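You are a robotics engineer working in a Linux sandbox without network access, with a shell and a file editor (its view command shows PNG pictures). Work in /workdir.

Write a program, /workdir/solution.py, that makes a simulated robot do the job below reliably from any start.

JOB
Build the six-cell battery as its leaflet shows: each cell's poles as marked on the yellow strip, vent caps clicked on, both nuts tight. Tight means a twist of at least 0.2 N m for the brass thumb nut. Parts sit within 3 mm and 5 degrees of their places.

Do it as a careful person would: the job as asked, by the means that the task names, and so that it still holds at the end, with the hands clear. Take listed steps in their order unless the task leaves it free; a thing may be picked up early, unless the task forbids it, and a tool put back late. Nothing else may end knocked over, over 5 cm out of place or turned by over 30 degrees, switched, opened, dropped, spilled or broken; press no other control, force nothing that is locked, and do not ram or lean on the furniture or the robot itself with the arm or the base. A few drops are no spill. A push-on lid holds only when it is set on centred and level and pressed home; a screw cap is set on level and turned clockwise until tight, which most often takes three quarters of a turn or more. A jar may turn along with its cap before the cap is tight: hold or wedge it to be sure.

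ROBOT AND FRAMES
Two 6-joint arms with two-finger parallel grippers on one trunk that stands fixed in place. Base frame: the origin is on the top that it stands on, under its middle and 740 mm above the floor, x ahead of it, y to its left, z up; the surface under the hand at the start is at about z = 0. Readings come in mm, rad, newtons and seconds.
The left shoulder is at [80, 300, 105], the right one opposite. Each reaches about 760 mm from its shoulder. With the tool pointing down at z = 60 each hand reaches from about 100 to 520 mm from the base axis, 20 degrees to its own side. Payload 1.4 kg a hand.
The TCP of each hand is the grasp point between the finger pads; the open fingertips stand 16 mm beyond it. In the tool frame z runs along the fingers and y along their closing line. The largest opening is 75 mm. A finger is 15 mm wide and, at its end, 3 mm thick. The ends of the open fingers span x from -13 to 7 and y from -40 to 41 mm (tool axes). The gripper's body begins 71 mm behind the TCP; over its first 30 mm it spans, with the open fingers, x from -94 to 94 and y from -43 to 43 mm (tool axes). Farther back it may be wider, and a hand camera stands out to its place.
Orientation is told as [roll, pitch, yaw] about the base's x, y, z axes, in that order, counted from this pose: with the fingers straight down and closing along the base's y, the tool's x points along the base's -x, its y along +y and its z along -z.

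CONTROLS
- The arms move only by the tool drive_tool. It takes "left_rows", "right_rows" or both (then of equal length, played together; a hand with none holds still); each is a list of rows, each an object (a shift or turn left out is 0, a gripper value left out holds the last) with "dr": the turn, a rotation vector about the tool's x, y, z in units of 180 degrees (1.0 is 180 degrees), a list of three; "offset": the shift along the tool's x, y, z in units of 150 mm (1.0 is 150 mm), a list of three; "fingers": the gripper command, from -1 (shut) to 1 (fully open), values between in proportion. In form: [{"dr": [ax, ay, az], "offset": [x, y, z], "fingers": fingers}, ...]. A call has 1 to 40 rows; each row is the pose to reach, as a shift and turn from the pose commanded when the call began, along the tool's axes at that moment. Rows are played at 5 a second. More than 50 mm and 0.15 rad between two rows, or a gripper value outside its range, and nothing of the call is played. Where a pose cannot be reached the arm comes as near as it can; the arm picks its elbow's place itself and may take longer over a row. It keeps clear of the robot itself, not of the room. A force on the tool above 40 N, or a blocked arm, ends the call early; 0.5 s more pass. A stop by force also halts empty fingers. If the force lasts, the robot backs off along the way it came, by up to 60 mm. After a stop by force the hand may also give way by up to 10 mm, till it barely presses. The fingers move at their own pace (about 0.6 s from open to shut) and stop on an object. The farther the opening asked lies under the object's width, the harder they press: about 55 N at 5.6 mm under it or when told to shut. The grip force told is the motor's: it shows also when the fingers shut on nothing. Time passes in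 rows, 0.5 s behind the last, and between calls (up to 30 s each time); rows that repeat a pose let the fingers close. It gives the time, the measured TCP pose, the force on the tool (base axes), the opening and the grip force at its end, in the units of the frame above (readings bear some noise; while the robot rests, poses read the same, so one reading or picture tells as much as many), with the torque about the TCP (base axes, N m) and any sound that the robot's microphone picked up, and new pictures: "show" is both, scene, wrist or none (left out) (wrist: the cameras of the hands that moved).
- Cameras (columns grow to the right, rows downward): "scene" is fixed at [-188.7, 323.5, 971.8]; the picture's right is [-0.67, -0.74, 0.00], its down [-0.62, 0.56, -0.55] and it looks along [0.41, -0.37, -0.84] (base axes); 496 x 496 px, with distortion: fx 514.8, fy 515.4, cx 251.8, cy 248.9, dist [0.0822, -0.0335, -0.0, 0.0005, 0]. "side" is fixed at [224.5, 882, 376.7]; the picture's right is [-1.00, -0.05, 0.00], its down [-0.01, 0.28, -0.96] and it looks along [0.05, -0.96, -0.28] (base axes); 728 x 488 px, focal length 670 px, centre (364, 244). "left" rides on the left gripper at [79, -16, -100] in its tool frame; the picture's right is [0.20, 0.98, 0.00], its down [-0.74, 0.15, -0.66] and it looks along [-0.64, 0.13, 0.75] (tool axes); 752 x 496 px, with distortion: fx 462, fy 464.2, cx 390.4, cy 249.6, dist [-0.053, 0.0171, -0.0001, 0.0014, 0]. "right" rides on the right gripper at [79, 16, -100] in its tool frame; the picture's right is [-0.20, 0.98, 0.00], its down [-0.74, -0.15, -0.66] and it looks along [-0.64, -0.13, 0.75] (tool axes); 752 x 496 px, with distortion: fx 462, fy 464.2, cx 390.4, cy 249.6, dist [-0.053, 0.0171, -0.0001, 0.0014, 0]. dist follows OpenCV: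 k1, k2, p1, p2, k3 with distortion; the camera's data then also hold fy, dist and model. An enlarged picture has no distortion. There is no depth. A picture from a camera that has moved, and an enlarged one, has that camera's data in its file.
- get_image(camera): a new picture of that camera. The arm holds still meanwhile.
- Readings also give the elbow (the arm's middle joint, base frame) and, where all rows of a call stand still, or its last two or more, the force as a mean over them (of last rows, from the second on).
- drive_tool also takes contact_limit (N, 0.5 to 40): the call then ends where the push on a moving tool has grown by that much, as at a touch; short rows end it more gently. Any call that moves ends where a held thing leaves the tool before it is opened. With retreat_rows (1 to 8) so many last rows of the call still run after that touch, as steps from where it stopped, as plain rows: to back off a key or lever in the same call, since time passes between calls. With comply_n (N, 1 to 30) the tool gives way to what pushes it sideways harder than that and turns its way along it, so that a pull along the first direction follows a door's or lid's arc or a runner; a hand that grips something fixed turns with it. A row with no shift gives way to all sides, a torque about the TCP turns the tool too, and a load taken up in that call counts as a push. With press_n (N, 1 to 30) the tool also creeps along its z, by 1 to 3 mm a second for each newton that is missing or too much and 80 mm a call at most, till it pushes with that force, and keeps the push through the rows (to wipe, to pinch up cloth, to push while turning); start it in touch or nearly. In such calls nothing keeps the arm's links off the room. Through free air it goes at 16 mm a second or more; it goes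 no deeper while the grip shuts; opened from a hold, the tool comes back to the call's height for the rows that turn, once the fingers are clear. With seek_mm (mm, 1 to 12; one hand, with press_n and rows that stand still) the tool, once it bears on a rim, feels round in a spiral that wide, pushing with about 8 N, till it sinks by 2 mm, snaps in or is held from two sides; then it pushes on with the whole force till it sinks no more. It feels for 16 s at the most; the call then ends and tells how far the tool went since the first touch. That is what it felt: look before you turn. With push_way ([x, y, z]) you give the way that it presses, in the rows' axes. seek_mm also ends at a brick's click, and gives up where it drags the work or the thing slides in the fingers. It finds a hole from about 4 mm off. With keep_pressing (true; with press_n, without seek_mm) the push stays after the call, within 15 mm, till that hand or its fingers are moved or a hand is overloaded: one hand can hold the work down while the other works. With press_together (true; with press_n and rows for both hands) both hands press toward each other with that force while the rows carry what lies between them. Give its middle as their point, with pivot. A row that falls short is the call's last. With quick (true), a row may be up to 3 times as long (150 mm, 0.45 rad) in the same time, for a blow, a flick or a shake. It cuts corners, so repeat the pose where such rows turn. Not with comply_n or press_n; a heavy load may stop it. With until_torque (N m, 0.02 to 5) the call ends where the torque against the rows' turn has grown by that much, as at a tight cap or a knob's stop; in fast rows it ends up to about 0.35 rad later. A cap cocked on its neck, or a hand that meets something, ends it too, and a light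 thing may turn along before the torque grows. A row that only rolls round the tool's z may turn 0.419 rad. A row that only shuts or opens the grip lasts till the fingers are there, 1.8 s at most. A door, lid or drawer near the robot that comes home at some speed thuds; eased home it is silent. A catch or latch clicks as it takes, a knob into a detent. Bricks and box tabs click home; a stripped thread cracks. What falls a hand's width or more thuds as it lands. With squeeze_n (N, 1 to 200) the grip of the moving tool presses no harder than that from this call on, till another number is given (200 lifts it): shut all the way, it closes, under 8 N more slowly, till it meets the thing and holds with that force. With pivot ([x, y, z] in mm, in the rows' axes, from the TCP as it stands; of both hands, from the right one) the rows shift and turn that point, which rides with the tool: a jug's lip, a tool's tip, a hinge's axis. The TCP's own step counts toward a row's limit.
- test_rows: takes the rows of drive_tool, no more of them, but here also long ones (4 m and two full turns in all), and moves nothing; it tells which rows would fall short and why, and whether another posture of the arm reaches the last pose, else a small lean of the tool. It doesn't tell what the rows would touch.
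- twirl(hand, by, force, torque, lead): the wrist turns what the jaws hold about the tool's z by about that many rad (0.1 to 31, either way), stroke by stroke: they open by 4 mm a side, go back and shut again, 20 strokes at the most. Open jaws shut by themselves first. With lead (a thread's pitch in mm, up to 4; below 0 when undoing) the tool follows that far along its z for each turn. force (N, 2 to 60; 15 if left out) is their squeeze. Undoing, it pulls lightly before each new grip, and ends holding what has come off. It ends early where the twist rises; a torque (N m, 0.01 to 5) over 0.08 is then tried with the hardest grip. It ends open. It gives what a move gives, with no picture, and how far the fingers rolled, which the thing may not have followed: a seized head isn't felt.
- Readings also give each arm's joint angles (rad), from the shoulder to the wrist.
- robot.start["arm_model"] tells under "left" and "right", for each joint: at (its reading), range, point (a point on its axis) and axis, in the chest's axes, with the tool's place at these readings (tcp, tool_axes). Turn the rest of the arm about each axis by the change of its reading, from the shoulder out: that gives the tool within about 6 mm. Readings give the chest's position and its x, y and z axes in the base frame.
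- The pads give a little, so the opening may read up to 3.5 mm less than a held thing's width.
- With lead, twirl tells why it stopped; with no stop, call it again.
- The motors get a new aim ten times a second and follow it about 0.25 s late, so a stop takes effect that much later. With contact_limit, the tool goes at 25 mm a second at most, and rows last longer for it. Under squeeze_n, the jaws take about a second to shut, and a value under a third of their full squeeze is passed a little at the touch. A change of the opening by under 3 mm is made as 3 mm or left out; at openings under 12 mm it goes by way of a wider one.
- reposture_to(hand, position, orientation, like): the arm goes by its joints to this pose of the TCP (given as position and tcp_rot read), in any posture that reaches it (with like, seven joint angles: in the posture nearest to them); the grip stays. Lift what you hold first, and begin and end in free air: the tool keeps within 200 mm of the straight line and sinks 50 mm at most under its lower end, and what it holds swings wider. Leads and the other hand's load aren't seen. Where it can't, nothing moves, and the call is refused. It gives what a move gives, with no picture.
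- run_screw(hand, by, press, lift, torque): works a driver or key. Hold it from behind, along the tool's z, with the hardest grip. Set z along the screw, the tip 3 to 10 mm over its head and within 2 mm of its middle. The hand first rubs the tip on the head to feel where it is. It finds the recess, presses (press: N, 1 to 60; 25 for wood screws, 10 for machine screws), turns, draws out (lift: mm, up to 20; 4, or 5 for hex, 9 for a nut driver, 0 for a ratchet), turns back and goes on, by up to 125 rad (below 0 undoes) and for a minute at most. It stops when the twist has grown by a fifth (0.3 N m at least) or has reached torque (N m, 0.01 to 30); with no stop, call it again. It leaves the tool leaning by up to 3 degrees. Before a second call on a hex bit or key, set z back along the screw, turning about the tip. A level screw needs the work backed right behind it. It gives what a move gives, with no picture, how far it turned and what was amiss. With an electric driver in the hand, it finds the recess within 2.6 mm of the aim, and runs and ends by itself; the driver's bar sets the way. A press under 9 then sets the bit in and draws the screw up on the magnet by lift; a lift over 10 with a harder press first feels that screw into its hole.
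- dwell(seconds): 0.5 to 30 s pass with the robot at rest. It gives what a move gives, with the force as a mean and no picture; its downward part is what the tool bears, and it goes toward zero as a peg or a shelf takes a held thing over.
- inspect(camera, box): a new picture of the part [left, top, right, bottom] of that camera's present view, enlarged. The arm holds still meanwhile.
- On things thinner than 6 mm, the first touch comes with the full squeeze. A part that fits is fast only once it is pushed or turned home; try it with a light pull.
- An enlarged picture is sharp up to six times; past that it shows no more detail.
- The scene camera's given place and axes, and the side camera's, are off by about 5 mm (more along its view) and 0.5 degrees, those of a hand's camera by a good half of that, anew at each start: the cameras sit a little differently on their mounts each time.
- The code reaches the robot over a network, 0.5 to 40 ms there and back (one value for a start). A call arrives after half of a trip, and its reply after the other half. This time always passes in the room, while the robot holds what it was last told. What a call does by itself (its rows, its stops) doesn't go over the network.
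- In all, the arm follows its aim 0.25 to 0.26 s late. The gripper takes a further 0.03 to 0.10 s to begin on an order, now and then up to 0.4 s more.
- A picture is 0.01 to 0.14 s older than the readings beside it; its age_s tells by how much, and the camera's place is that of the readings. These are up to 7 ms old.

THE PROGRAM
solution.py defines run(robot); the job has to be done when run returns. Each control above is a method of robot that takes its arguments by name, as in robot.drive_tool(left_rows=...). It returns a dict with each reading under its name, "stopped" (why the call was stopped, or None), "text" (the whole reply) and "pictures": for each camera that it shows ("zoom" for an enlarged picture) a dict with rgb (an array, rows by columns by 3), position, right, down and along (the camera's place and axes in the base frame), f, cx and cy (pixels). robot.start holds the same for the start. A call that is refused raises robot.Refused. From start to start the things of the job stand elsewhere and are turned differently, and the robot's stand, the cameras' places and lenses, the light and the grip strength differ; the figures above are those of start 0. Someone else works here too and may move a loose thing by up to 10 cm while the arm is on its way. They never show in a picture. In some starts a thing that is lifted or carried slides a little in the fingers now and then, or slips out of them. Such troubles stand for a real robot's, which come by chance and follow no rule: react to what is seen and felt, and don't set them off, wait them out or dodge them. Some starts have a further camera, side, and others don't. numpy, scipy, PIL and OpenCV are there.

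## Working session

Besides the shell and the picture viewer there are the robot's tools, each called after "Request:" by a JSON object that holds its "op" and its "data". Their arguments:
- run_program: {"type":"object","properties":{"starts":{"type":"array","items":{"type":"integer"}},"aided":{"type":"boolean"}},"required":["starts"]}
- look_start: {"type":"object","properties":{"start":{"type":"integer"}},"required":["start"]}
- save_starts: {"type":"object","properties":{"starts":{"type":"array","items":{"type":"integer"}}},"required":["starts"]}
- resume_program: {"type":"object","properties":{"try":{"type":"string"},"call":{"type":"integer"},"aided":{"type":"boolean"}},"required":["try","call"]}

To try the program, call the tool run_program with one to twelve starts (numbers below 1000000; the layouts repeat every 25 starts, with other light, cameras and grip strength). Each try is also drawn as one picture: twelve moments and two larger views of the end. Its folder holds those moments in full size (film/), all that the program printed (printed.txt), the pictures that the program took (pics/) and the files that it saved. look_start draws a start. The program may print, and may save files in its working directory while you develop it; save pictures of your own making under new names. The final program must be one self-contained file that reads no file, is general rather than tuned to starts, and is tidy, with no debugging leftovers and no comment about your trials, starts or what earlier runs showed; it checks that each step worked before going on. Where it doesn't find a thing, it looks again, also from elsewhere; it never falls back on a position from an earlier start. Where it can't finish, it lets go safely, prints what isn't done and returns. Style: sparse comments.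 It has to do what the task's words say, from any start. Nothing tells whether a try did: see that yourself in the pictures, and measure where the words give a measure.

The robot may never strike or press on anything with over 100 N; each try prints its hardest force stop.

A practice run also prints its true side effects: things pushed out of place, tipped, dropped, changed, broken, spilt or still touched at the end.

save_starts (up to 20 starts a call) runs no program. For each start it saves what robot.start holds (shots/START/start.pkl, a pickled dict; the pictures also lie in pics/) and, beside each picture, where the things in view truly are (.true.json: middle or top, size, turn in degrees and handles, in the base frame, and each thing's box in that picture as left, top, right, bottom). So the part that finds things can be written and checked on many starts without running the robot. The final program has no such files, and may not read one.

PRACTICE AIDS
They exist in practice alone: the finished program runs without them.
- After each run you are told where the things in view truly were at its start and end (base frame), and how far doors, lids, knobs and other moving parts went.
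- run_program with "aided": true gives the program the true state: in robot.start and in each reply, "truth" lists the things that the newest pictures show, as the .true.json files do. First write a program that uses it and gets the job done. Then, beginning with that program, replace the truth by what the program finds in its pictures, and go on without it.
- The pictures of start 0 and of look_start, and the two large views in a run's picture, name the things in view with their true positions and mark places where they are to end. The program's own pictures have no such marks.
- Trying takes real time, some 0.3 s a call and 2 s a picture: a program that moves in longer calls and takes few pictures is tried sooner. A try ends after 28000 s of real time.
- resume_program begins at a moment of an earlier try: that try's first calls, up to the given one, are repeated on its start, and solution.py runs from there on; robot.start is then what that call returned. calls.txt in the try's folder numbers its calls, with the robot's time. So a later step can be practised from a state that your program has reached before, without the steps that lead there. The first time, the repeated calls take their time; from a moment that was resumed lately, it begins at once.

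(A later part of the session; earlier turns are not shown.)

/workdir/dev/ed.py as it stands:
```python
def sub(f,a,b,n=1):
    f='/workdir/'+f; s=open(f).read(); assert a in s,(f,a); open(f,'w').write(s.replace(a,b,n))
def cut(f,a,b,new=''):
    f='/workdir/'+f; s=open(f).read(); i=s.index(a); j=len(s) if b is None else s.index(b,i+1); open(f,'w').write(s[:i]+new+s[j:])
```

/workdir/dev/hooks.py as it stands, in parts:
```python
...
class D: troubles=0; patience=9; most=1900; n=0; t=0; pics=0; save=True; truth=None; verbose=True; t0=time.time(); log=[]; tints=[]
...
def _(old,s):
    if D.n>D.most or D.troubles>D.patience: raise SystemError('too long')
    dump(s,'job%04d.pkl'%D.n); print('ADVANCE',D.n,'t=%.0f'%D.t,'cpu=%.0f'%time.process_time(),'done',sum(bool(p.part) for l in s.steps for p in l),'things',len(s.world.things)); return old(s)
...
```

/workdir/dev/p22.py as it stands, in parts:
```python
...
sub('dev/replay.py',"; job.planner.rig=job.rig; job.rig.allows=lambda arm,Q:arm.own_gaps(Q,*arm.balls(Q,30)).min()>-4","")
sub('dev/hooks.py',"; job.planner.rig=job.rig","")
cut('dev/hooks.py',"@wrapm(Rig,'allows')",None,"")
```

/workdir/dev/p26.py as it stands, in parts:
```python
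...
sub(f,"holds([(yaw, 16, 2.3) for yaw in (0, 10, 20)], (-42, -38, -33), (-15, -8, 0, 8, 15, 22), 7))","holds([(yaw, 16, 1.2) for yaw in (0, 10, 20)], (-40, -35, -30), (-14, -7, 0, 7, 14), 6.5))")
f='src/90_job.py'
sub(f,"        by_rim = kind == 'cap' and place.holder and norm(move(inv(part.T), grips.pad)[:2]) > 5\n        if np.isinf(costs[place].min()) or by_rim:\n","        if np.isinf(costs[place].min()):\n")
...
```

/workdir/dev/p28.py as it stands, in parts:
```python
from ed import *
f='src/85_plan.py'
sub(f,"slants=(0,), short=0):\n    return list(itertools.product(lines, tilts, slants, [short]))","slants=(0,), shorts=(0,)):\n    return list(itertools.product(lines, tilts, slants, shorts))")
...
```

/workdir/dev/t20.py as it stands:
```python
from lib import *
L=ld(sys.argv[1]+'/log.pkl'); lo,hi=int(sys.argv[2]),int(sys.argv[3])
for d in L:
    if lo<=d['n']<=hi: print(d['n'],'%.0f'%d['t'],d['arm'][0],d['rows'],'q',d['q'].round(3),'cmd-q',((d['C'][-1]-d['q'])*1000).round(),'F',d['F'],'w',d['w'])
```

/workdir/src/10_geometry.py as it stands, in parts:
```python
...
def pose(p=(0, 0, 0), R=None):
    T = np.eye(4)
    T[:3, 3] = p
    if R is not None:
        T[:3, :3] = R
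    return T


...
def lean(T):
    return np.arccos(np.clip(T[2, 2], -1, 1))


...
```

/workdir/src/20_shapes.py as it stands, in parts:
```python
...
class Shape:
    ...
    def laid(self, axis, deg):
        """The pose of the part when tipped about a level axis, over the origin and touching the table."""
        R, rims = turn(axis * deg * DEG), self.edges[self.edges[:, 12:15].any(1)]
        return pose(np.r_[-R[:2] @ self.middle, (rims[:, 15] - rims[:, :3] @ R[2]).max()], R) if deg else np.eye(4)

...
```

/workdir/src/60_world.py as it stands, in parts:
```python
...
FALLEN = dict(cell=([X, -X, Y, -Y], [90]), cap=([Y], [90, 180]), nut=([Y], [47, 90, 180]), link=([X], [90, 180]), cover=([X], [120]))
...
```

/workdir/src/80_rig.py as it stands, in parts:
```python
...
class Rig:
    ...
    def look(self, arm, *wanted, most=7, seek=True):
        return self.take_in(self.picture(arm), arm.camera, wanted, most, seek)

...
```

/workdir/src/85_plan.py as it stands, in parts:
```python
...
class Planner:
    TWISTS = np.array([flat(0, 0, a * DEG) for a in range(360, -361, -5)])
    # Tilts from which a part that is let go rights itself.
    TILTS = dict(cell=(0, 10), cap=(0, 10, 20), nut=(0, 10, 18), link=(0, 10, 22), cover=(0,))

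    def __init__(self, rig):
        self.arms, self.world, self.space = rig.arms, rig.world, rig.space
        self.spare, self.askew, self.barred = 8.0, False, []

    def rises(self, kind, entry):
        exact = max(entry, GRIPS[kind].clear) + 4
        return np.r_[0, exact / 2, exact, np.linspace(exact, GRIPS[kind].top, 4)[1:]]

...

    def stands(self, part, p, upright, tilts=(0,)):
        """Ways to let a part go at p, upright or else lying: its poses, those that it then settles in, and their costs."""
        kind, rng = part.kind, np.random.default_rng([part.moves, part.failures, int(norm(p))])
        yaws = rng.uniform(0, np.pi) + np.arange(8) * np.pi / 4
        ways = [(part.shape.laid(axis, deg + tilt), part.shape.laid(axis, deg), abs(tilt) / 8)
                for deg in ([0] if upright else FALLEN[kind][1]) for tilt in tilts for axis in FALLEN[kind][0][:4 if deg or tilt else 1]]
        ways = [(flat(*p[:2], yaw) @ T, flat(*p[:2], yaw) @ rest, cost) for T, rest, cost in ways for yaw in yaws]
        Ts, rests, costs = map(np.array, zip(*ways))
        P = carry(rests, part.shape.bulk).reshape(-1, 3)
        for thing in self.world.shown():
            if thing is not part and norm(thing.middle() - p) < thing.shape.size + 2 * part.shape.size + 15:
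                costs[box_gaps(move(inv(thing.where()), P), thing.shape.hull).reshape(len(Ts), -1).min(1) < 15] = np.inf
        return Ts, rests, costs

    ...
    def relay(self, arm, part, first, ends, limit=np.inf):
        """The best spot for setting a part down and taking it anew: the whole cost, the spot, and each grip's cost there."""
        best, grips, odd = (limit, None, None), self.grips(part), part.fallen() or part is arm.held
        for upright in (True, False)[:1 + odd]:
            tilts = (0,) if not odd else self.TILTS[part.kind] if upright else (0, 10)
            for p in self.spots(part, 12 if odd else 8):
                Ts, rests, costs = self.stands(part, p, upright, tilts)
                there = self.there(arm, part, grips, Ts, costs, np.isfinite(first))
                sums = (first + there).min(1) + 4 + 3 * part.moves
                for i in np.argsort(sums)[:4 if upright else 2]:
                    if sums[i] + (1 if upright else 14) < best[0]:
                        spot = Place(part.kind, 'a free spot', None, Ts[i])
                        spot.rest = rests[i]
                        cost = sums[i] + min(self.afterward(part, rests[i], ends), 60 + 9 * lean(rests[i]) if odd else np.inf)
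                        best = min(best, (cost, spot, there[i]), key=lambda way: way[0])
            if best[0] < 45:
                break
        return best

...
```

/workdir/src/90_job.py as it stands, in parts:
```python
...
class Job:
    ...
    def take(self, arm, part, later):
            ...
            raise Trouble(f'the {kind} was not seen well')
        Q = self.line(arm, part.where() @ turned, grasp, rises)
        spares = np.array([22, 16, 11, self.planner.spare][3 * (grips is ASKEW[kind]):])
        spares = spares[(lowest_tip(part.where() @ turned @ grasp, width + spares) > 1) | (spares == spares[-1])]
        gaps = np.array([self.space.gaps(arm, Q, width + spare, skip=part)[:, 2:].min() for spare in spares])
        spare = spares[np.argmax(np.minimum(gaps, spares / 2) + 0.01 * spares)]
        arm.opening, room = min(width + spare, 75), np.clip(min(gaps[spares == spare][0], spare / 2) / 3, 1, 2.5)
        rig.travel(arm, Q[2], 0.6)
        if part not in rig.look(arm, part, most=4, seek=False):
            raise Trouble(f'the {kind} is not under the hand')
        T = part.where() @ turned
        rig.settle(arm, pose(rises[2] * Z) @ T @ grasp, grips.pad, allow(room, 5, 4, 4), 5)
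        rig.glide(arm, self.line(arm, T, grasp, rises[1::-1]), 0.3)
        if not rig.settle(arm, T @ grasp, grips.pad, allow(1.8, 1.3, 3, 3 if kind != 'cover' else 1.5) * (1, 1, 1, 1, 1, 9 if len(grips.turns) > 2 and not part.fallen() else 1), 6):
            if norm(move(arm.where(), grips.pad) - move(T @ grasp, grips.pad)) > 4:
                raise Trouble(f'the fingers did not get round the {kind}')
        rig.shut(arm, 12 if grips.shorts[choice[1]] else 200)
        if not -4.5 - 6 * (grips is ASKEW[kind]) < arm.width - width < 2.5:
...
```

```bash
cd /workdir; sed -n '1,330p' src/60_world.py
```

```text
# ---------------------------------------------------------------- the table and what stands on it

COUNT = dict(leaflet=1, carrier=1, cell=6, cover=1, link=5, cap=6, nut=2)
WEIGHT = dict(cell=1.5, cover=0.8, link=0.2, cap=0.02, nut=0.5)
# To find a part: its telling stuff, the least area of that (mm2), turns to try, how far to look round it, in what steps.
CLUES = dict(leaflet=(PAPER, 9000, np.arange(-24, 25, 8), (70, 130), 14), carrier=(BLUE, 2500, np.arange(0, 180, 8), (100, 20), 10),
             cell=(RED, 120, np.arange(0, 360, 20), (8, 8), 4), cover=(BLACK, 450, np.arange(0, 180, 9), (30, 6), 6),
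             link=(ORANGE, 90, np.arange(0, 180, 15), (5, 5), 2.5), cap=(YELLOW, 60, [0], (4, 4), 2),
             nut=(BRASS, 100, [0], (8, 8), 2))
# How a part that has fallen over can lie on the table: the axes that it tips about, and the angles.
FALLEN = dict(cell=([X, -X, Y, -Y], [90]), cap=([Y], [90, 180]), nut=([Y], [47, 90, 180]), link=([X], [90, 180]), cover=([X], [120]))


def tipped(kind, angles):
    return [SHAPES[kind].laid(axis, deg) for deg in angles for axis in FALLEN[kind][0][:4 if deg else 1]]


def corners(box):
    return np.array([(x, y, z) for x in box[[0, 3]] for y in box[[1, 4]] for z in box[[2, 5]]])


class Thing(Frame):
    """A part. Its pose counts from its holder: a hand, another part, or (None) the table."""

    def __init__(self, belief, kind, T, cov):
        super().__init__(belief, T, cov)
        self.kind, self.shape, self.holder, self.lost, self.fit = kind, SHAPES[kind], None, False, None
        self.failures = self.moves = self.sightings = self.misses = 0

    def guess(self):
        return super().guess() if self.holder is None else self.holder.guess() @ super().guess()

    def where(self):
        return self.T if self.holder is None else self.holder.where() @ self.T

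    def pass_to(self, holder):
        self.become(self.guess() if holder is None else holder.guess().inv() @ self.guess())
        self.holder = holder

    def middle(self):
        return move(self.where(), self.shape.middle)

    def fallen(self):
        return lean(self.where()) > 20 * DEG

    def resting(self, mm, deg, up=0.05, tilt=0.05):
        """The covariance of a part that may have slid and turned on the table."""
        A = adjoint(inv(self.where()) @ pose(self.middle()))
        return A @ spread((mm, mm, up), (tilt, tilt, deg)) @ A.T

    def sliding(self, mm, deg):
        """The covariance of a held part that may have slid between the fingers."""
        A = adjoint(inv(self.T) @ pose(6 * Z))
        return A @ spread((mm, 1, mm), (3, deg, 3)) @ A.T


class Floor:
    """Which squares of the table have been seen bare, or covered by something that is no part."""
    STEP, ORIGIN = 10.0, np.array([-90.0, -900])

    def __init__(self):
        self.grid = np.dstack([np.moveaxis(np.indices((88, 180)), 0, -1) * self.STEP + self.ORIGIN, np.zeros((88, 180))])
        self.votes, self.searched = np.zeros((88, 180)), np.zeros((2, 88, 180))
        self.lo, self.hi = np.array([-999, -440.0]), np.array([600, 440.0])
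        self.survey()

    def at(self, layer, P):
        i = np.clip(np.rint((P[..., :2] - self.ORIGIN) / self.STEP), 0, np.array(layer.shape) - 1).astype(int)
        return layer[i[..., 0], i[..., 1]]

    def inside(self, mm):
        return ((self.grid[..., :2] > self.lo + mm) & (self.grid[..., :2] < self.hi - mm)).all(-1)

    def near(self, thing, mm):
        middle, size, angle = cv2.minAreaRect(np.float32(move(thing.where(), thing.shape.bulk)[:, :2]))
        P = move(inv(flat(*middle, angle * DEG)), self.grid)[..., :2]
        return norm(np.maximum(abs(P) - np.array(size) / 2, 0)) < mm

    def take(self, view, eye, unhidden):
        P = move(inv(eye), self.grid)
        uv, coarse = view.pixels(P), norm(P) / view.focal[0]
        seen = (P[..., 2] > 30) & (view.at(unhidden, uv) > 0) & (norm(P) < 4 * eye[2, 3]) & (coarse < 6)
        t = tint(view.at(view.rgb, uv))
        wood = (abs(t[..., 0] - 0.225) < 0.06) & (abs(t[..., 1] - 0.47) < 0.115) & (t[..., 2] > -1.1)
        self.votes = np.clip(self.votes + seen * np.where(wood, 1.5, -1), -2, 3)
        free = cv2.erode(unhidden, np.ones((15, 15)))
        for searched, height in zip(self.searched, (10, LID)):
            P = move(inv(eye), self.grid + height * Z)
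            sharp = np.clip(1.9 - norm(P) / view.focal[0], 0, 1) * np.clip(2 * (eye[2, 3] - height) / norm(P), 0, 1)
            searched += (P[..., 2] > 30) * view.at(free, view.pixels(P)) * sharp
        self.survey()

    def survey(self):
        """The table's bounds, beyond which walls may stand, and the heights to keep above."""
        bare = cv2.morphologyEx(np.uint8(self.votes > 0), cv2.MORPH_OPEN, np.ones((3, 3)))
        _, patch, stats, _ = cv2.connectedComponentsWithStats(cv2.dilate(bare, np.ones((7, 7))))
        bare = bare & (stats[patch, 4] > 500)
        if bare.sum() > 500:
            xs, ys = np.nonzero(bare.sum(1) > 7)[0], np.nonzero(bare.sum(0) > 7)[0]
            self.lo[1], self.hi = min(self.grid[0, ys[0], 1] - 4, -440), np.maximum(self.grid[xs[-1], ys[-1], :2] + 4, (600, 440))
        covered = np.uint8(self.inside(15) & (self.votes < 0) & (self.grid[..., 0] > 180))
        solid = cv2.morphologyEx(covered, cv2.MORPH_OPEN, np.ones((5, 5)))
        self.height = np.where(solid, 100 + 20 * cv2.distanceTransform(solid, cv2.DIST_L2, 3), 0)
        self.apart = np.minimum(cv2.distanceTransform(1 - solid, cv2.DIST_L2, 5), 99) * self.STEP - 5
        self.height = cv2.dilate(self.height, np.ones((9, 9)))


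class World:
    def __init__(self, belief):
        self.belief, self.things, self.floor, self.upsets = belief, [], Floor(), []
        self.strip, self.marks = 0.0, np.zeros((2, 6))
        self.scales = {kind: Numbers(belief, np.eye(1) * (0.15 / shape.size) ** 2) for kind, shape in SHAPES.items()}
        self.scales['link'].shift(0.008)

    def all(self, kind):
        return [t for t in self.things if t.kind == kind and not t.lost]

    def loose(self, kind):
        return [t for t in self.all(kind) if t.holder is None]

    def missing(self):
        return [kind for kind, count in COUNT.items() if len(self.all(kind)) < count]

    def shown(self):
        return [t for t in self.things if not t.lost and not getattr(t.holder, 'lost', False)]

    def forget(self, thing):
        thing.lost = True
        if thing.sightings > 2:
            self.upsets.append((thing.middle()[:2], 250))
        self.floor.searched[:, self.floor.near(thing, 110)] = 0
        if thing.kind != 'carrier':
            self.things.remove(thing)
            thing.drop()

    def upset(self, place):
        """Whether things hereabouts may have fallen over."""
        return any(norm(place[:2] - middle) < radius for middle, radius in self.upsets)

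    def others(self, eye, but=None):
        return [(t.shape, inv(eye) @ t.where()) for t in self.shown() if t is not but]

    def fit(self, view, camera, thing, extra=0):
        eye = camera()
        guess = eye.inv() @ thing.guess()
        sight, scale = move(guess.T, thing.shape.key), self.scales[thing.kind]
        far, ray = norm(sight), np.r_[sight @ guess.T[:3, :3], 0, 0, 0]
        guess = Guess(pose(scale.value * sight) @ guess.T, guess.A + np.outer(ray, scale.A))
        blur = spread(far / 900, 0.08 + far / 3000) + np.outer(ray, ray) * (0.2 * far / view.focal[0] / thing.shape.size) ** 2
        fit = Fit(view, thing.shape, guess.T, self.belief.cov(guess) + blur + extra, self.others(eye.T, thing))
        fit.guess, fit.blur = guess, blur
        fit.good = fit.count >= 20 and fit.surprise < 40 and fit.score > min(0.42 + 0.006 * fit.surprise, 0.52)
        return fit

    def accept(self, thing, fit):
        self.belief.learn(fit.guess, fit.pull, fit.info, fit.blur)
        thing.fit, thing.misses, thing.sightings = fit, 0, thing.sightings + 1

    def see(self, view, camera, most=9, wanted=()):
        """Fits the known things that show. Returns those that fitted and those that are plainly not there."""
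        eye, sizes = inv(camera().T), {}
        for thing in self.shown():
            thing.fit = None
            uv = view.pixels(move(eye @ thing.where(), thing.shape.edges[::5, :3]))
            shows = view.at(view.clear, uv) > 0
            if (shows.mean() > 0.1 or thing in wanted and shows.sum() > 3) and (thing.kind != 'leaflet' or view.fixed):
                sizes[thing] = norm(np.ptp(uv[shows], axis=0)) * (1.5 if thing.kind == 'carrier' else 1)
        chosen = sorted(sizes, key=lambda t: (t not in wanted, -sizes[t]))[:most]
        good, failed = [], []
        for thing in sorted(chosen, key=lambda t: (t.kind == 'leaflet', -sizes[t])):
            if sizes[thing] > 14:
                fit = self.fit(view, camera, thing)
                (good if fit.good else failed).append(thing)
                if fit.good:
                    self.accept(thing, fit)
        gone = []
        for thing in failed:
            fit = self.fit(view, camera, thing)
            ways = ([thing.resting(7, 8 if thing.shape.size < 100 else 3)] if thing.holder is None else
                    [thing.sliding(3, 8), thing.sliding(8, 18)] if isinstance(thing.holder, Arm) else [])
            for wider in ways:
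                if not fit.good and fit.share > 0.3:
                    wide = self.fit(view, camera, thing, wider)
                    if wide.good and wide.score > max(0.6, fit.score + 0.1):
                        thing.loosen(wider)
                        fit = wide
            if fit.good:
                self.accept(thing, fit)
                good.append(thing)
            elif fit.share > 0.5 and sizes[thing] > 20:
                thing.misses += 1
                gone += [thing] * bool(fit.score < 0.36 or thing.misses > 3)
        return good, gone

    def find(self, view, camera, kinds):
        """Looks for parts that aren't known yet, wherever their colour shows. A cell that lies may show its black end alone."""
        found, clues = [], [(kind, *CLUES[kind][:2]) for kind in kinds] + [('cell', BLACK, 200)] * ('cell' in kinds)
        for kind, stuff, least in clues:
            weight = view.like(stuff)
            if kind in ('leaflet', 'carrier'):
                weight = cv2.morphologyEx(weight, cv2.MORPH_CLOSE, np.ones((5, 5)))
            for uv, area in sorted(zip(*view.spots(weight, 12)), key=lambda spot: -spot[1])[:14 * (len(self.belief.free) > 11)]:
                eye, ray = camera().T, view.rays(uv)
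                down = -(eye[:3, :3] @ ray)[2]
                far = (eye[2, 3] - SHAPES[kind].key[2]) / max(down, 1e-3)
                place, area = move(eye, ray * far), area * (far / view.focal[0]) ** 2
                upset = kind in FALLEN and kind in self.missing() and self.upset(place)
                if down < 0.25 or far < 40 or area < least / (1 + upset) or norm(place[:2]) > 950 or place[0] > 740:
                    continue
                if stuff != CLUES[kind][0] and not upset:
                    continue
                likely = kind in self.missing() and min([norm(t.middle() - place) for t in self.shown()], default=0) < 350 or kind == 'carrier'
                if kind != 'leaflet' and (far > (0.8, 1.6)[bool(likely)] * view.focal[0] * (1 + SHAPES[kind].size / 40) or area > 25 * least):
                    continue
                first, explained = np.inf, False
                for other in self.shown():
                    T = inv(eye) @ other.where()
                    (depth,), (made_of,) = other.shape.cast(inv(T)[:3, 3], ray[None] @ T[:3, :3], -1.5)
                    sure = other.fit is not None and other.fit.score > 0.6
                    alike = made_of == stuff or sure and other.kind == kind or {made_of, stuff} == {YELLOW, BRASS} and (sure or other.sightings > 2)
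                    if other.kind == 'carrier' and depth < np.inf:  # its strip
                        x, y, z = abs(move(inv(T), depth * ray))
                        alike |= x < 130 and 29 < y < 34 and 11 < z < 40
                    explained |= depth < far + 400 if alike else depth < far + 8 and (made_of == PAPER or not upset)
                    first = min(first, depth)
                if explained:
                    continue
                thing = self.try_out(view, camera, kind, stuff, ray, upset, max(eye[2, 3] - first * down, 0))
                if thing:
                    found.append(self.enter(thing))
                    if COUNT[kind] == 1:
                        break
        return found

    def placings(self, view, eye, kind, stuff, ray, rests, height):
        """Poses on that ray in which a part's colours match the picture, the best first."""
        shape, (yaws, reach, step) = SHAPES[kind], CLUES[kind][2:]
        near = [(s, T) for s, T in self.others(eye) if norm(np.cross(ray, move(T, s.middle))) < s.size + 2 * shape.size]
        shifts = np.mgrid[-reach[0]:reach[0] + 1:step, -reach[1]:reach[1] + 1:step].reshape(2, -1).T
        way, tries = eye[:3, :3] @ ray, []

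        def onto_ray(yaw, rest, key):
            T = flat(0, 0, yaw * DEG, height)
            key = move(T @ rest, key)
            T[:2, 3] = (eye[:3, 3] + way * (key[2] - eye[2, 3]) / way[2] - key)[:2]
            return T

        for rest in rests:
            lying = kind in FALLEN and lean(rest) > 0
            for yaw in np.arange(0, 360, np.diff(yaws)[0] if len(yaws) > 1 else 30) if lying and (len(yaws) > 1 or lean(rest) < 3) else yaws:
                T = onto_ray(yaw, rest, shape.key)
                line = Outline(view, shape, inv(eye) @ T @ rest, near, 100, cut=False)
                if len(line.P) > 15 and (line.inner == stuff).sum() > 2 * lying - 1:
                    T = onto_ray(yaw, rest, line.P[line.inner == stuff].mean(0)) if lying else T
                    uv, n, _ = line.project(view, inv(eye) @ T @ rest)
                    spots = view.pixels(move(inv(eye) @ T, move(rest, line.P) + np.c_[shifts, 0 * shifts[:, 0]][:, None]))
                    score = line.match(view, spots, n, max(1.5, 0.6 * step * view.focal[0] / norm(move(T @ rest, shape.key) - eye[:3, 3])))
                    tries += [(score[i], T @ flat(*shifts[i]) @ rest) for i in np.argsort(-score)[:1 + (shape.size > 100)]]
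        return [T for score, T in sorted(tries, key=lambda t: -t[0]) if score > 0.4]

    def try_out(self, view, camera, kind, stuff, ray, upset, height, least=0.62):
        """A part on that ray that fits the picture, if any. Where things are upset it may lie, lean, or be at that height."""
        shape, (yaws, _, step), eye = SHAPES[kind], CLUES[kind][2:], camera().T
        groups = [([pose(R=turn(Y * 29 * DEG * (kind == 'leaflet')))], 0, False, 3 if shape.size > 100 else 2)]
        if upset:
            groups += [([rest], 0, False, 2) for rest in tipped(kind, FALLEN[kind][1])]
            groups += [(tipped(kind, (0, 30, 60, 90, 120, 180)), h, True, 6) for h in {0, height * (height > 4)}]
        thing, best = Thing(self.belief, kind, np.eye(4), np.zeros((6, 6))), None
        for rests, h, loose, count in groups:
            handicap = loose * (0.04 if shape.size > 50 else 0.1)
            tries = self.placings(view, eye, kind, stuff, ray, rests, h)[:count] if least + handicap < 0.9 else []
            while tries:
                thing.T = tries.pop(0)
                turning = 0.6 * np.diff(yaws)[0] if len(yaws) > 1 else 18 if 0 < lean(thing.T) < 3 else 0.1
                cov = thing.resting(1.2 * step, turning, *(8, 15) * loose) + spread(0, (0, kind == 'leaflet', 0))
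                thing.restart(thing.T, cov)
                fit = self.fit(view, camera, thing)
                if loose and fit.score > 0.3:
                    thing.restart(eye @ fit.T, cov := cov / 4)
                    fit = self.fit(view, camera, thing)
                lowest = move(eye @ fit.T, shape.edges[:, :3])[:, 2].min()
                if fit.good and fit.share > 0.45 and fit.score - handicap > least and (not loose or -5 < lowest < h + 25):
                    best, least = (fit, thing.T, cov), fit.score - handicap + 0.01
                    if kind == 'carrier':
                        tries += [thing.T @ flat(*fit.shift[[0, 1, 5]]) @ flat(k * PITCH, 0) for k in (-1, 0, 1)]
        if best is None:
            return thing.drop()
        thing.restart(*best[1:])
        thing.loosen(thing.resting(60, 10))
        self.accept(thing, best[0])
        return thing

    def rethink(self, view, camera, thing):
        """From afar a small part that has fallen over looks like one that stands; a near picture tells."""
        thing.lost, ray = True, unit(move(inv(camera().T), thing.middle()))
        height = move(thing.where(), thing.shape.bulk)[:, 2].min()
        least = max(thing.fit.score + 0.05, 0.62) if thing.fit else 0.62
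        other = self.try_out(view, camera, thing.kind, CLUES[thing.kind][0], ray, True, max(height, 0), least)
        thing.lost = False
        if other and other.where()[:3, 2] @ thing.where()[:3, 2] < 0.94:
            self.forget(thing)
            self.enter(other)
        elif other:
            other.drop()

    def enter(self, thing):
        """Adds a newly found part; a known one that it overlaps must have been moved."""
        around = self.floor.near(thing, 15 + 0.6 * min(thing.shape.hi[2], 110))
        self.floor.votes[around] = np.maximum(self.floor.votes[around], 0)
        same = [t for t in self.things if t.kind == thing.kind]
        if same and thing.kind == 'carrier':
            flip = flat(0, 0, np.pi * (same[0].T[:2, 0] @ thing.T[:2, 0] < 0))
            same[0].become(thing.guess() @ flip)
            same[0].lost, same[0].fit = False, thing.fit
            thing.drop()
            return same[0]
        same.sort(key=lambda other: norm(other.middle() - thing.middle()))
        stale = [other for other in same if other.holder is None and other.fit is None]
        if same and norm(same[0].middle() - thing.middle()) < 0.9 * min(thing.shape.hi - thing.shape.lo):
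            if same[0] not in stale or not same[0].misses:
                thing.drop()
                return same[0]
            self.forget(same[0])
        elif stale and len(same) > COUNT[thing.kind]:
            self.forget(stale[0])
        self.things.append(thing)
        return thing
```

```bash
cd /workdir; export OMP_NUM_THREADS=1; cat dev/t42.py; cat > dev/p29.py <<'E'
from ed import *
sub('src/85_plan.py','''        ways = [(part.shape.laid(axis, deg + tilt), part.shape.laid(axis, deg), abs(tilt) / 8)
                for deg in ([0] if upright else FALLEN[kind][1]) for tilt in tilts for axis in FALLEN[kind][0][:4 if deg or tilt else 1]]''',
'''        ways = [(pose(fall * Z) @ part.shape.laid(axis, deg + tilt), part.shape.laid(axis, deg), abs(tilt) / 8 + fall / 2)
                for deg in ([0] if upright else FALLEN[kind][1]) for tilt, fall in tilts for axis in FALLEN[kind][0][:4 if deg or tilt else 1]]''')
sub('src/85_plan.py','''    # Tilts from which a part that is let go rights itself.
    TILTS = dict(cell=(0, 10), cap=(0, 10, 20), nut=(0, 10, 18), link=(0, 10, 22), cover=(0,))
''','''    # Tilts and heights from which a part that is let go comes to stand, and those from which it comes to lie.
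    TILTS = dict(cell=[(0, 0), (10, 0)], cap=[(0, 0), (10, 0), (20, 0)], nut=[(0, 0), (10, 0), (18, 0)], link=[(0, 0), (10, 0), (22, 0)], cover=[(0, 0)])
    LYING = [(0, 0), (10, 0), (10, 4), (20, 3)]
''')
sub('src/85_plan.py','def stands(self, part, p, upright, tilts=(0,)):','def stands(self, part, p, upright, tilts):')
sub('src/85_plan.py','''            tilts = (0,) if not odd else self.TILTS[part.kind] if upright else (0, 10)
''','''            tilts = [(0, 0)] if not odd else self.TILTS[part.kind] if upright else self.LYING[:2 if part.kind == 'cell' else 4]
''')
sub('src/85_plan.py','''                sums = (first + there).min(1) + 4 + 3 * part.moves
                for i in np.argsort(sums)[:4 if upright else 2]:
''','''                sums, leans = (first + there).min(1) + 4 + 3 * part.moves, np.array([lean(T) for T in rests])
                for i in np.argsort(sums + 5 * leans)[:4 if upright else 2]:
''')
sub('src/85_plan.py','''60 + 9 * lean(rests[i]) if odd else np.inf)''','''60 + 9 * leans[i] if odd and part.moves < 6 else np.inf)''')
sub('src/90_job.py','''        if part not in rig.look(arm, part, most=4, seek=False):
            raise''','''        if part not in rig.look(arm, part, most=4, seek=False) and (part.lost or part.failures < 2):
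            raise''')
sub('dev/hooks.py',"if D.n>D.most or D.troubles>D.patience:","if D.n>D.most or D.troubles>D.patience or time.process_time()>1300:")
E
cd dev; python3 p29.py; cd ..; dev/mk.sh hooks r_job; ls runs/044_start169/job04*.pkl; time PYTHONPATH=$PYTHONPATH:dev python3 dev/t42.py runs/044_start169/job0414.pkl runs/044_start169/job0437.pkl runs/044_start170/job0453.pkl; grep -n "def take_in" -A26 src/80_rig.py
```

```text
from replay import *
for f in sys.argv[1:]:
    job=load(f); job.planner.__dict__.setdefault('askew',False); P=job.planner
    places=next(l for ps in job.steps if (l:=[p for p in ps if not p.part]))
    t=time.time(); cost,arm,part,targets,later=job.loosely(lambda:P.choose(job.world.loose(places[0].kind),places))
    print(f,time.time()-t,cost,part and np.isfinite(cost) and (arm.name,part.kind,part.T[:3,3],[(p.name,p.where()[:3,3]) for p in targets]),P.spare,P.askew)
2660 solution.py
runs/044_start169/job0414.pkl
runs/044_start169/job0437.pkl
runs/044_start169/job0455.pkl
runs/044_start169/job0473.pkl
runs/044_start169/job0491.pkl
runs/044_start169/job0414.pkl 40.18986463546753 7.1952348988089625 ('right', 'cap', array([ 393.36, -134.17,   16.1 ]), [('a free spot', array([132.38, 101.29,  14.32]))]) 8.0 False
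runs/044_start169/job0437.pkl 34.1619439125061 13.533624247439604 ('right', 'cap', array([200.03, -90.94,  16.1 ]), [('a free spot', array([174.27, -45.35,  15.48]))]) 8.0 False
runs/044_start170/job0453.pkl 26.577059030532837 3.7375618035475924 ('right', 'cap', array([215.81,  42.65,  16.1 ]), [('a free spot', array([174.84,   5.28,  15.48]))]) 8.0 False
140:    def take_in(self, view, camera, wanted=(), most=7, seek=True):
141-        """Updates the world by one picture, and returns the parts that fitted."""
142-        world = self.world
143-        good, gone = world.see(view, camera, most, wanted)
144-        self.anchor()
145-        for thing in gone:
146-            if thing.holder is None and thing.kind != 'leaflet':
147-                world.forget(thing)
148-        for thing in wanted[:1]:
149-            if seek and thing in world.loose(getattr(thing, 'kind', None)) and thing.shape.size < 50 and world.upset(thing.middle()):
150-                world.rethink(view, camera, thing)
151-        if seek:
152-            kinds = [kind for kind in COUNT if kind in world.missing() or (COUNT[kind] > 1 and world.loose(kind))]
153-            good += world.find(view, camera, kinds)
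154-            world.floor.take(view, camera().T, world.unhidden(view, camera().T))
155-            for carrier in world.all('carrier'):
156-                if carrier.fit:
157-                    world.read_strip(view, camera().T, carrier)
158-        return good
159-
160-    def look(self, arm, *wanted, most=7, seek=True):
161-        return self.take_in(self.picture(arm), arm.camera, wanted, most, seek)
162-
163-    def overlook(self, points, *wanted, detail=1.15, seek=True):
164-        """Looks at these points through the scene camera, in enlarged parts of about that many pixels a millimetre."""
165-        frame, good = self.frames['scene'], []
166-        frame.clear[2:-2, 2:-2] = 1
real	1m43.151s
user	0m59.329s
sys	0m43.614s
```

```bash
cd /workdir; export OMP_NUM_THREADS=1; awk '/RECOVER 723/{f=1} f{print; n++} n>120{exit}' runs/044_start172/log.txt | cut -c1-150 | grep -v "look" | head -42; sed -n '1,139p' src/80_rig.py
```

```text
RECOVER 723 1145.8 [('right', array([151., -30.,  81.]), 0.0)]
   forget nut [148.71 -26.34  59.67]
   found nut [151. -21.] z 8 up [-0.  0.  1.] 0.65 call 729
ADVANCE 731 t=1159 cpu=202 done 18 things 22
  choose 732-732 0.9s cost 1.9 right nut at [150. -21.] -> ['thumb nut 1', 'thumb nut 2']
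   settle 736 0 [-0.2  0.6 -1.  -0.4  0.3 -0.6] -> [-0.2  0.6 -1.  -0.4  0.3 -0.6] True
   settle 737 0 [-0.6  0.7  0.3  0.4  0.2  0.4] -> [-0.6  0.7  0.3  0.4  0.2  0.4] True
  hold 738-738 0.0s w 24.3 q [ 1.16 -0.02  2.27  0.54  0.38  0.84]
  take 732-740 0.9s w 24.3 in hand [ 5.03  0.08 22.74] [-0.46 -0.   -0.89]
   watch True sd [0.37 0.51 0.37] [0.28 0.34 4.42] rel [-1.63  1.16 12.33] [-0.6  -0.22 60.62]
   settle 745 3 [-1.9 -1.8  0.   0.8 -1.  -0.6] -> [-0.1  0.1  0.7  1.1 -0.7 -1.1] True
   watch True sd [0.34 0.47 0.38] [0.24 0.29 4.34] rel [ 0.89  0.03 11.46] [-0.37 -0.77 61.69]
   settle 750 0 [-0.5  0.6  0.9  1.2 -0.6 -1.7] -> [-0.5  0.6  0.9  1.2 -0.6 -1.7] False
   settle 750 1 [-0.5  0.6  0.9  1.2 -0.6 -1.7] -> [ 0.  -0.3  0.7  0.8 -0.9 -2. ] True
   watch True sd [0.31 0.44 0.36] [0.22 0.26 4.28] rel [-0.34 -0.98 11.75] [-0.44 -0.26 62.45]
   settle 753 0 [ 0.4 -0.8  0.6  0.8 -0.9 -2.4] -> [ 0.4 -0.8  0.6  0.8 -0.9 -2.4] False
   settle 753 2 [ 0.4 -0.8  0.6  0.8 -0.9 -2.4] -> [ 0.1  0.1  0.6  1.1 -0.9 -2. ] True
   watch True sd [0.3  0.42 0.36] [0.21 0.25 4.21] rel [ 0.25 -0.55 11.81] [-0.51 -0.54 62.53]
   settle 757 0 [ 0.  -0.1  0.6  1.  -0.8 -2.5] -> [ 0.  -0.1  0.6  1.  -0.8 -2.5] True
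  insert 745-759 2.1s thumb nut 1 True off [1.61 0.03 2.31 0.  ] rel [-1.05  1.22  0.03] F [-2.1 -1.8 -1.8] q [ 0.74  0.35  1.27  1.31 -0.4  -1.19]
   watch True sd [0.66 0.37 0.6 ] [0.6  0.42 1.88] rel [-0.67 -1.12  1.13] [-1.01  1.79 60.05]
  check 762-764 0.3s thumb nut 1 off [1.31 1.13 1.96 0.  ] rel [-0.67 -1.12  1.13]
ADVANCE 764 t=1203 cpu=208 done 19 things 22
  choose 764-764 6.5s cost 7.9 left nut at [ 100. -191.] -> [('a free spot', 260.0, 0.0, 0)]
Trying again: the left arm fell short of its aim
RECOVER 768 1222.1 [('left', array([ 100., -190.,   78.]), 46.7)]
ADVANCE 770 t=1224 cpu=216 done 19 things 22
  choose 771-771 6.4s cost 8.8 left nut at [ 100. -191.] -> [('a free spot', 260.0, 0.0, 0)]
Trying again: the left arm fell short of its aim
RECOVER 775 1237.9 [('left', array([ 102., -194.,   72.]), 46.7)]
ADVANCE 777 t=1240 cpu=224 done 19 things 22
  choose 778-778 6.8s cost 10.7 left nut at [ 101. -191.] -> [('a free spot', 200.0, 90.0, 0)]
Trying again: the left arm fell short of its aim
RECOVER 782 1254.4 [('left', array([  99., -192.,   73.]), 46.7)]
ADVANCE 784 t=1257 cpu=233 done 19 things 22
  choose 785-785 6.8s cost 10.6 left nut at [ 100. -191.] -> [('a free spot', 260.0, 0.0, 0)]
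Trying again: the left arm fell short of its aim
RECOVER 789 1272.2 [('left', array([  98., -190.,   78.]), 46.7)]
ADVANCE 791 t=1274 cpu=242 done 19 things 22
  choose 792-792 6.6s cost 12.8 left nut at [ 101. -191.] -> [('a free spot', 220.0, 0.0, 0)]
Trying again: the left arm fell short of its aim
RECOVER 796 1289.2 [('left', array([ 101., -189.,   76.]), 46.7)]


# ---------------------------------------------------------------- moving and looking

class Rig:
    JOINT_SETS = (np.arange(1, 64)[:, None] >> np.arange(6)) & 1
    LANDING, LEAST = np.array([2, 2.5, 2.5, 2.5, 2.5, 2.5]) * 1e-3, 0.003

    def __init__(self, robot):
        self.robot, self.belief, self.heard = robot, Belief(), ''
        self.arms = [Arm(self.belief, robot.start, name) for name in ('left', 'right')]
        self.world = World(self.belief)
        self.space = Space(self.world, self.arms)
        self.frames = {name: View(robot.start['pictures'][name]) for name in ('scene', 'left', 'right')}
        for view in self.frames.values():
            view.level(None, view.clear)
        self.woods = {name: view.wood for name, view in self.frames.items()}
        self.scene = Frame(self.belief, self.frames['scene'].given, spread((6, 6, 10), 0.7))

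    def drive(self, arm, C, **options):
        C, self.heard = arm.playable(C), ''
        for rows in np.array_split(C, 1 + (len(C) - 1) // 40):
            try:
                reply = self.robot.drive_tool(**{arm.name + '_rows': arm.rows(rows)}, **options)
            except self.robot.Refused as refusal:
                raise Trouble(f'a move was refused: {refusal}')
            arm.aimed, self.heard = rows[-1], self.heard + reply['text']
            for each in self.arms:
                each.read(reply)
                if reply['stopped']:
                    each.aimed = each.q.copy()
            if 'out of reach' in reply['text'] or 'block' in (reply['stopped'] or ''):
                arm.fell_short(rows)
            if reply['stopped']:
                raise Trouble(f'the {arm.name} arm was stopped: {reply["stopped"]}')
            if 'out of reach' in reply['text']:
                arm.aimed, arm.adrift = arm.q + arm.sag(arm.q), True
                raise Trouble(f'the {arm.name} arm fell short of its aim')
        if arm.held and arm.width < arm.gripped - 4:
            raise Trouble(f'the {arm.held.kind} left the fingers')

    def rebase(self, arm):
        """Rows count from the commanded pose. Where that is in doubt, commands the present one anew."""
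        if arm.adrift and self.space.gaps(arm, arm.q, arm.width).min() > 8 and arm.solve(arm.where())[1] > 0.04:
            try:
                reply = self.robot.reposture_to(**arm.posture)
            except self.robot.Refused:
                return
            arm.aimed, arm.bias, arm.adrift = arm.q.copy(), np.zeros(6), False
            arm.read(reply)

    def glide(self, arm, Q, speed=1.0, free=True):
        Q = arm.paced(Q, speed)
        self.drive(arm, arm.commands(np.vstack([Q, Q[-1]])))
        if free:
            arm.learn_friction(Q[-1] - Q[max(len(Q) - 4, 0)])

    def travel(self, arm, goal, speed=1.0, then=np.zeros((0, 6))):
        other = self.arms[arm is self.arms[0]]
        if abs(other.q - other.rest).max() > 0.1:
            rest, arm.rest = arm.rest, arm.q
            try:
                self.travel(other, other.rest)
            finally:
                arm.rest = rest
        self.rebase(arm)
        Q, allowed = self.space.route(arm, goal)
        self.glide(arm, np.vstack([Q, then]), min(speed, allowed))

    def shut(self, arm, squeeze=200):
        arm.opening = 0.0
        self.drive(arm, [arm.aimed] * (2 + int(arm.width / 25) + 2 * (squeeze < 200)), squeeze_n=squeeze)

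    def release(self, arm, opening):
        """Takes all strain off the joints and opens the fingers, no wider than there is room for."""
        self.drive(arm, [arm.q + arm.sag(arm.q)])
        arm.opening = min(opening, 75)
        for _ in range(2):
            self.drive(arm, [arm.aimed] * 2)
            if arm.width > arm.opening - 2:
                return
        arm.opening = arm.width - 0.3
        self.drive(arm, [arm.aimed] * 2)

    def settle(self, arm, goal, point, within, tries=12):
        """Brings a point of the tool to its goal. Joints stick and slip, so as few of them move as will do."""
        push = np.zeros(6)
        for left in range(tries, -1, -1):
            T, q = arm.where(), arm.q
            miss = np.r_[move(goal, point) - move(T, point), turn_of(goal @ inv(T))] / within
            if norm(miss) < 1 + 0.6 * (1 - left / max(tries, 1)) or not left:
                return norm(miss) < 1.6
            J = adjoint(pose(-T[:3, :3] @ point, T[:3, :3])) @ arm.chain.jacobian(q) / within[:, None]
            Js = J * self.JOINT_SETS[:, None]
            steps = np.linalg.solve(Js.swapaxes(1, 2) @ Js + 30 * np.eye(6), (miss @ Js)[..., None])[..., 0]
            steps = np.sign(steps) * np.maximum(abs(steps), self.LEAST) * self.JOINT_SETS
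            steps = np.clip(steps, np.minimum(arm.chain.low + 0.02 - q, 0), np.maximum(arm.chain.high - 0.02 - q, 0))
            step = steps[np.argmin(norm(miss - steps @ J.T) ** 2 + self.JOINT_SETS @ (norm(J.T) * self.LANDING) ** 2)]
            way, rest = np.sign(step), q + arm.sag(q)
            aim = np.where(way, rest + step + way * (arm.band + push), (rest + arm.aimed) / 2)
            aim = np.clip(aim, arm.chain.low + 0.002, arm.chain.high - 0.002)
            self.drive(arm, [aim + way * np.clip(0.009 - abs(step), 0, 1), aim])
            stuck = (way != 0) & (abs(arm.q - q) < 0.0015)
            push = np.where(stuck, push + 0.003, push * (way == 0))
            arm.learn_friction((arm.q - q) * abs(way))

    def picture(self, arm=None, box=None, fingers=False):
        """A view through that arm's camera, or the scene camera, with the robot taken out."""
        name = arm.name if arm else 'scene'
        reply = self.robot.inspect(camera=name, box=box) if box else self.robot.get_image(camera=name)
        view, eye = View(reply['pictures']['zoom' if box else name], not arm), arm.camera().T if arm else self.scene.T
        if arm and not fingers:
            self.hide_hand(view, arm)
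        self.hide_robot(view, eye, arm)
        view.level(self.woods[name], self.world.unhidden(view, eye))
        if not box:
            self.woods[name] = view.wood
        return view

    def hide_robot(self, view, eye, but=None):
        for arm in self.arms:
            if arm is not but:
                P, r = arm.balls(arm.q, arm.width)
                view.hide_balls(move(inv(eye), P[0]), r + 3 + 7 * (r > 12.5))
        view.hide_balls(move(inv(eye), POLE_BALLS[:, :3]), POLE_BALLS[:, 3] + 5)

    def hide_hand(self, view, arm):
        view.hide(np.array([(x, y, 100) for x in (-200, 200) for y in (35.5, 200)], float))
        for side in (-1, 1):
            for piece in FINGER_PIECES:
                view.hide(move(inv(arm.mount.T), (piece + (0, arm.width / 2, 0)) * (1, side, 1)), 3)

    def anchor(self):
        """Pictures only tell how things stand to each other. This ties them to the base frame, by where the hands began."""
        hands = np.array([(arm.where(arm.first)[:2, 3], arm.chain.tool(arm.first)[:2, 3]) for arm in self.arms])
        believed, read = (flat(*middle, np.arctan2(-x, y)) for middle, (x, y) in zip(hands.mean(0), hands[0] - hands[1]))
        for frame in [self.scene] + [arm.stand for arm in self.arms] + [t for t in self.world.things if t.holder is None]:
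            frame.T = read @ inv(believed) @ frame.T
```

```bash
cd /workdir; export OMP_NUM_THREADS=1; sed -n '766,769p;773,776p' runs/044_start172/calls.txt | cut -c1-400; python3 dev/t20.py runs/044_start172 765 776 2>&1 | cut -c1-220 | head -30; grep -n "def fell_short" -A14 src/50_arm.py; grep -n "def own_gaps" -A32 src/50_arm.py; awk '/RECOVER 803/{f=1} f{print; n++} n>30{exit}' runs/044_start172/log.txt | cut -c1-150 | grep -v "look" | head -12
```

```text
766 1218.6 s drive_tool
767 1218.6 s get_image
768 1222.1 s drive_tool
769 1224.0 s drive_tool
773 1234.8 s drive_tool
774 1234.8 s get_image
775 1237.9 s drive_tool
776 1240.1 s drive_tool
765 1214 r 14 q [-0.02 -0.92  2.1   1.3   0.01  0.01] cmd-q [ 14.  -2.  14. -19.   0.   2.] F [0.1 0.5 0.8] w 39.4
766 1219 l 22 q [-1.44  0.26  1.75  0.52 -0.13 -0.15] cmd-q [  3.  11. -16.  -7. -14. -10.] F [ 0.2  3.6 -0.8] w 46.7
768 1222 l 14 q [-1.45  0.44  1.53  0.55 -0.12 -0.14] cmd-q [  -0.   55.   98. -129.    3.    5.] F [-0.5 -0.2  2. ] w 46.7
769 1224 l 7 q [-1.44  0.44  1.31  0.79 -0.13 -0.14] cmd-q [  9.   4. -68.  56.  -4.  -8.] F [-1.4  3.2 -1.4] w 46.7
773 1235 l 9 q [-1.43  0.34  1.62  0.7  -0.11 -0.16] cmd-q [  2.  16.  -3. -11.   9.  -4.] F [0.  2.5 0.4] w 46.7
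775 1238 l 13 q [-1.45  0.5   1.44  0.63 -0.1  -0.14] cmd-q [ -6.  81. -13. -10.   6.   8.] F [-0.3  3.2 -0.4] w 46.7
776 1240 l 8 q [-1.45  0.5   1.16  0.9  -0.1  -0.14] cmd-q [  4.  13. -12.  27.  -4.  -6.] F [-1.3  4.5 -2.5] w 46.7
105:    def fell_short(self, C):
106-        """Notes which of these rows the robot will have refused for its own body's sake."""
107-        gaps = self.own_gaps(C, self.width)
108-        self.refused += [C[gaps.argmin()]] * bool(gaps.min() < 12)
109-
110-    def strain(self, q, force, point=np.zeros(3)):
111-        """How far the commands must lead the joints for a force (N, base axes) at a point of the tool."""
112-        local = self.chain.tool(q)[:3, :3].T @ force
113-        return self.chain.jacobian(q).T @ np.r_[local, np.cross(point, local)] / self.STIFF
114-
115-    def sag(self, q):
116-        if self.held is None:
117-            return self.bias
118-        return self.bias + self.strain(q, Z * WEIGHT[self.held.kind], move(self.held.T, self.held.shape.middle))
119-
86:    def own_gaps(self, q, opening, balls=None):
87-        """Gaps (mm) to the upper arm, the base plate and the camera's pole, by row of joint angles.
88-
89-        The robot guards them by its readings, so they count both as the arm truly stands and as it reads."""
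90-        def gaps(P):
91-            hand, shoulder, upper = P[:, :-14], P[:, -6, None], (P[:, -1] - P[:, -6])[:, None]
92-            t = np.clip(((hand - shoulder) * upper).sum(-1) / Chain.UPPER ** 2, 0, 1)
93-            arm = norm(hand - shoulder - t[..., None] * upper) - np.interp(t, (0.15, 0.3, 1), (50, 39, 41))
94-            foot = box_gaps(abs(hand - self.chain.base * (1, 1, 0)).reshape(-1, 3), self.FOOT).reshape(arm.shape)
95-            foot = np.minimum(foot, norm(hand - self.chain.base * (1, 1, 0.51)) - 58)
96-            return np.minimum((np.minimum(arm, foot) - core[:-14]).min(1), (pole_gaps(P) - core).min(1) - 2)
97-
98-        P, r = balls or self.balls(q, opening)
99-        core = r * np.where((r > 12.5) & (np.arange(len(r)) < len(r) - 14), 0.6, 1)
100-        found = gaps(P) - 1
101-        if (close := found < 45).any():
102-            found[close] = np.minimum(found[close], gaps(self.balls(q[close], (opening + 0 * found)[close], True)[0]) - 4)
103-        return np.min([found] + [100 * norm(q - refused) - 10 for refused in self.refused], 0)
104-
105-    def fell_short(self, C):
106-        """Notes which of these rows the robot will have refused for its own body's sake."""
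107-        gaps = self.own_gaps(C, self.width)
108-        self.refused += [C[gaps.argmin()]] * bool(gaps.min() < 12)
109-
110-    def strain(self, q, force, point=np.zeros(3)):
111-        """How far the commands must lead the joints for a force (N, base axes) at a point of the tool."""
112-        local = self.chain.tool(q)[:3, :3].T @ force
113-        return self.chain.jacobian(q).T @ np.r_[local, np.cross(point, local)] / self.STIFF
114-
115-    def sag(self, q):
116-        if self.held is None:
117-            return self.bias
118-        return self.bias + self.strain(q, Z * WEIGHT[self.held.kind], move(self.held.T, self.held.shape.middle))
RECOVER 803 1305.8 [('left', array([ 100., -191.,   77.]), 46.7)]
ADVANCE 805 t=1308 cpu=260 done 19 things 22
  choose 806-806 6.3s cost 14.6 left nut at [ 101. -191.] -> [('a free spot', 200.0, 90.0, 0)]
   settle 811 2 [-1.2  2.6 -3.7  1.1  0.5 -0.2] -> [-0.6  2.3  0.   1.1  0.1  0.1] True
   settle 814 1 [ 2.   0.1 -1.1  0.3 -0.   0.2] -> [ 1.2  0.1 -0.1 -0.2 -0.  -0.5] True
  hold 816-816 0.0s w 24.6 q [-1.21  0.77  1.33  0.96 -0.56  1.72]
  take 806-818 1.1s w 24.6 in hand [-7.11 -0.06 24.57] [ 0.47  0.   -0.88]
  check 826-828 1.0s a free spot off [2.39 0.   0.   0.  ] rel [-0.56 -2.32  0.  ]
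ADVANCE 828 t=1344 cpu=269 done 19 things 22
  choose 828-828 3.5s cost 10.7 right nut at [199.  92.] -> ['thumb nut 2']
   settle 833 0 [-1.6 -0.7 -0.5  0.   0.2 -0.8] -> [-1.6 -0.7 -0.5  0.   0.2 -0.8] True
   settle 834 0 [-0.2  0.6 -0.5  0.1 -0.2  0.1] -> [-0.2  0.6 -0.5  0.1 -0.2  0.1] True
```

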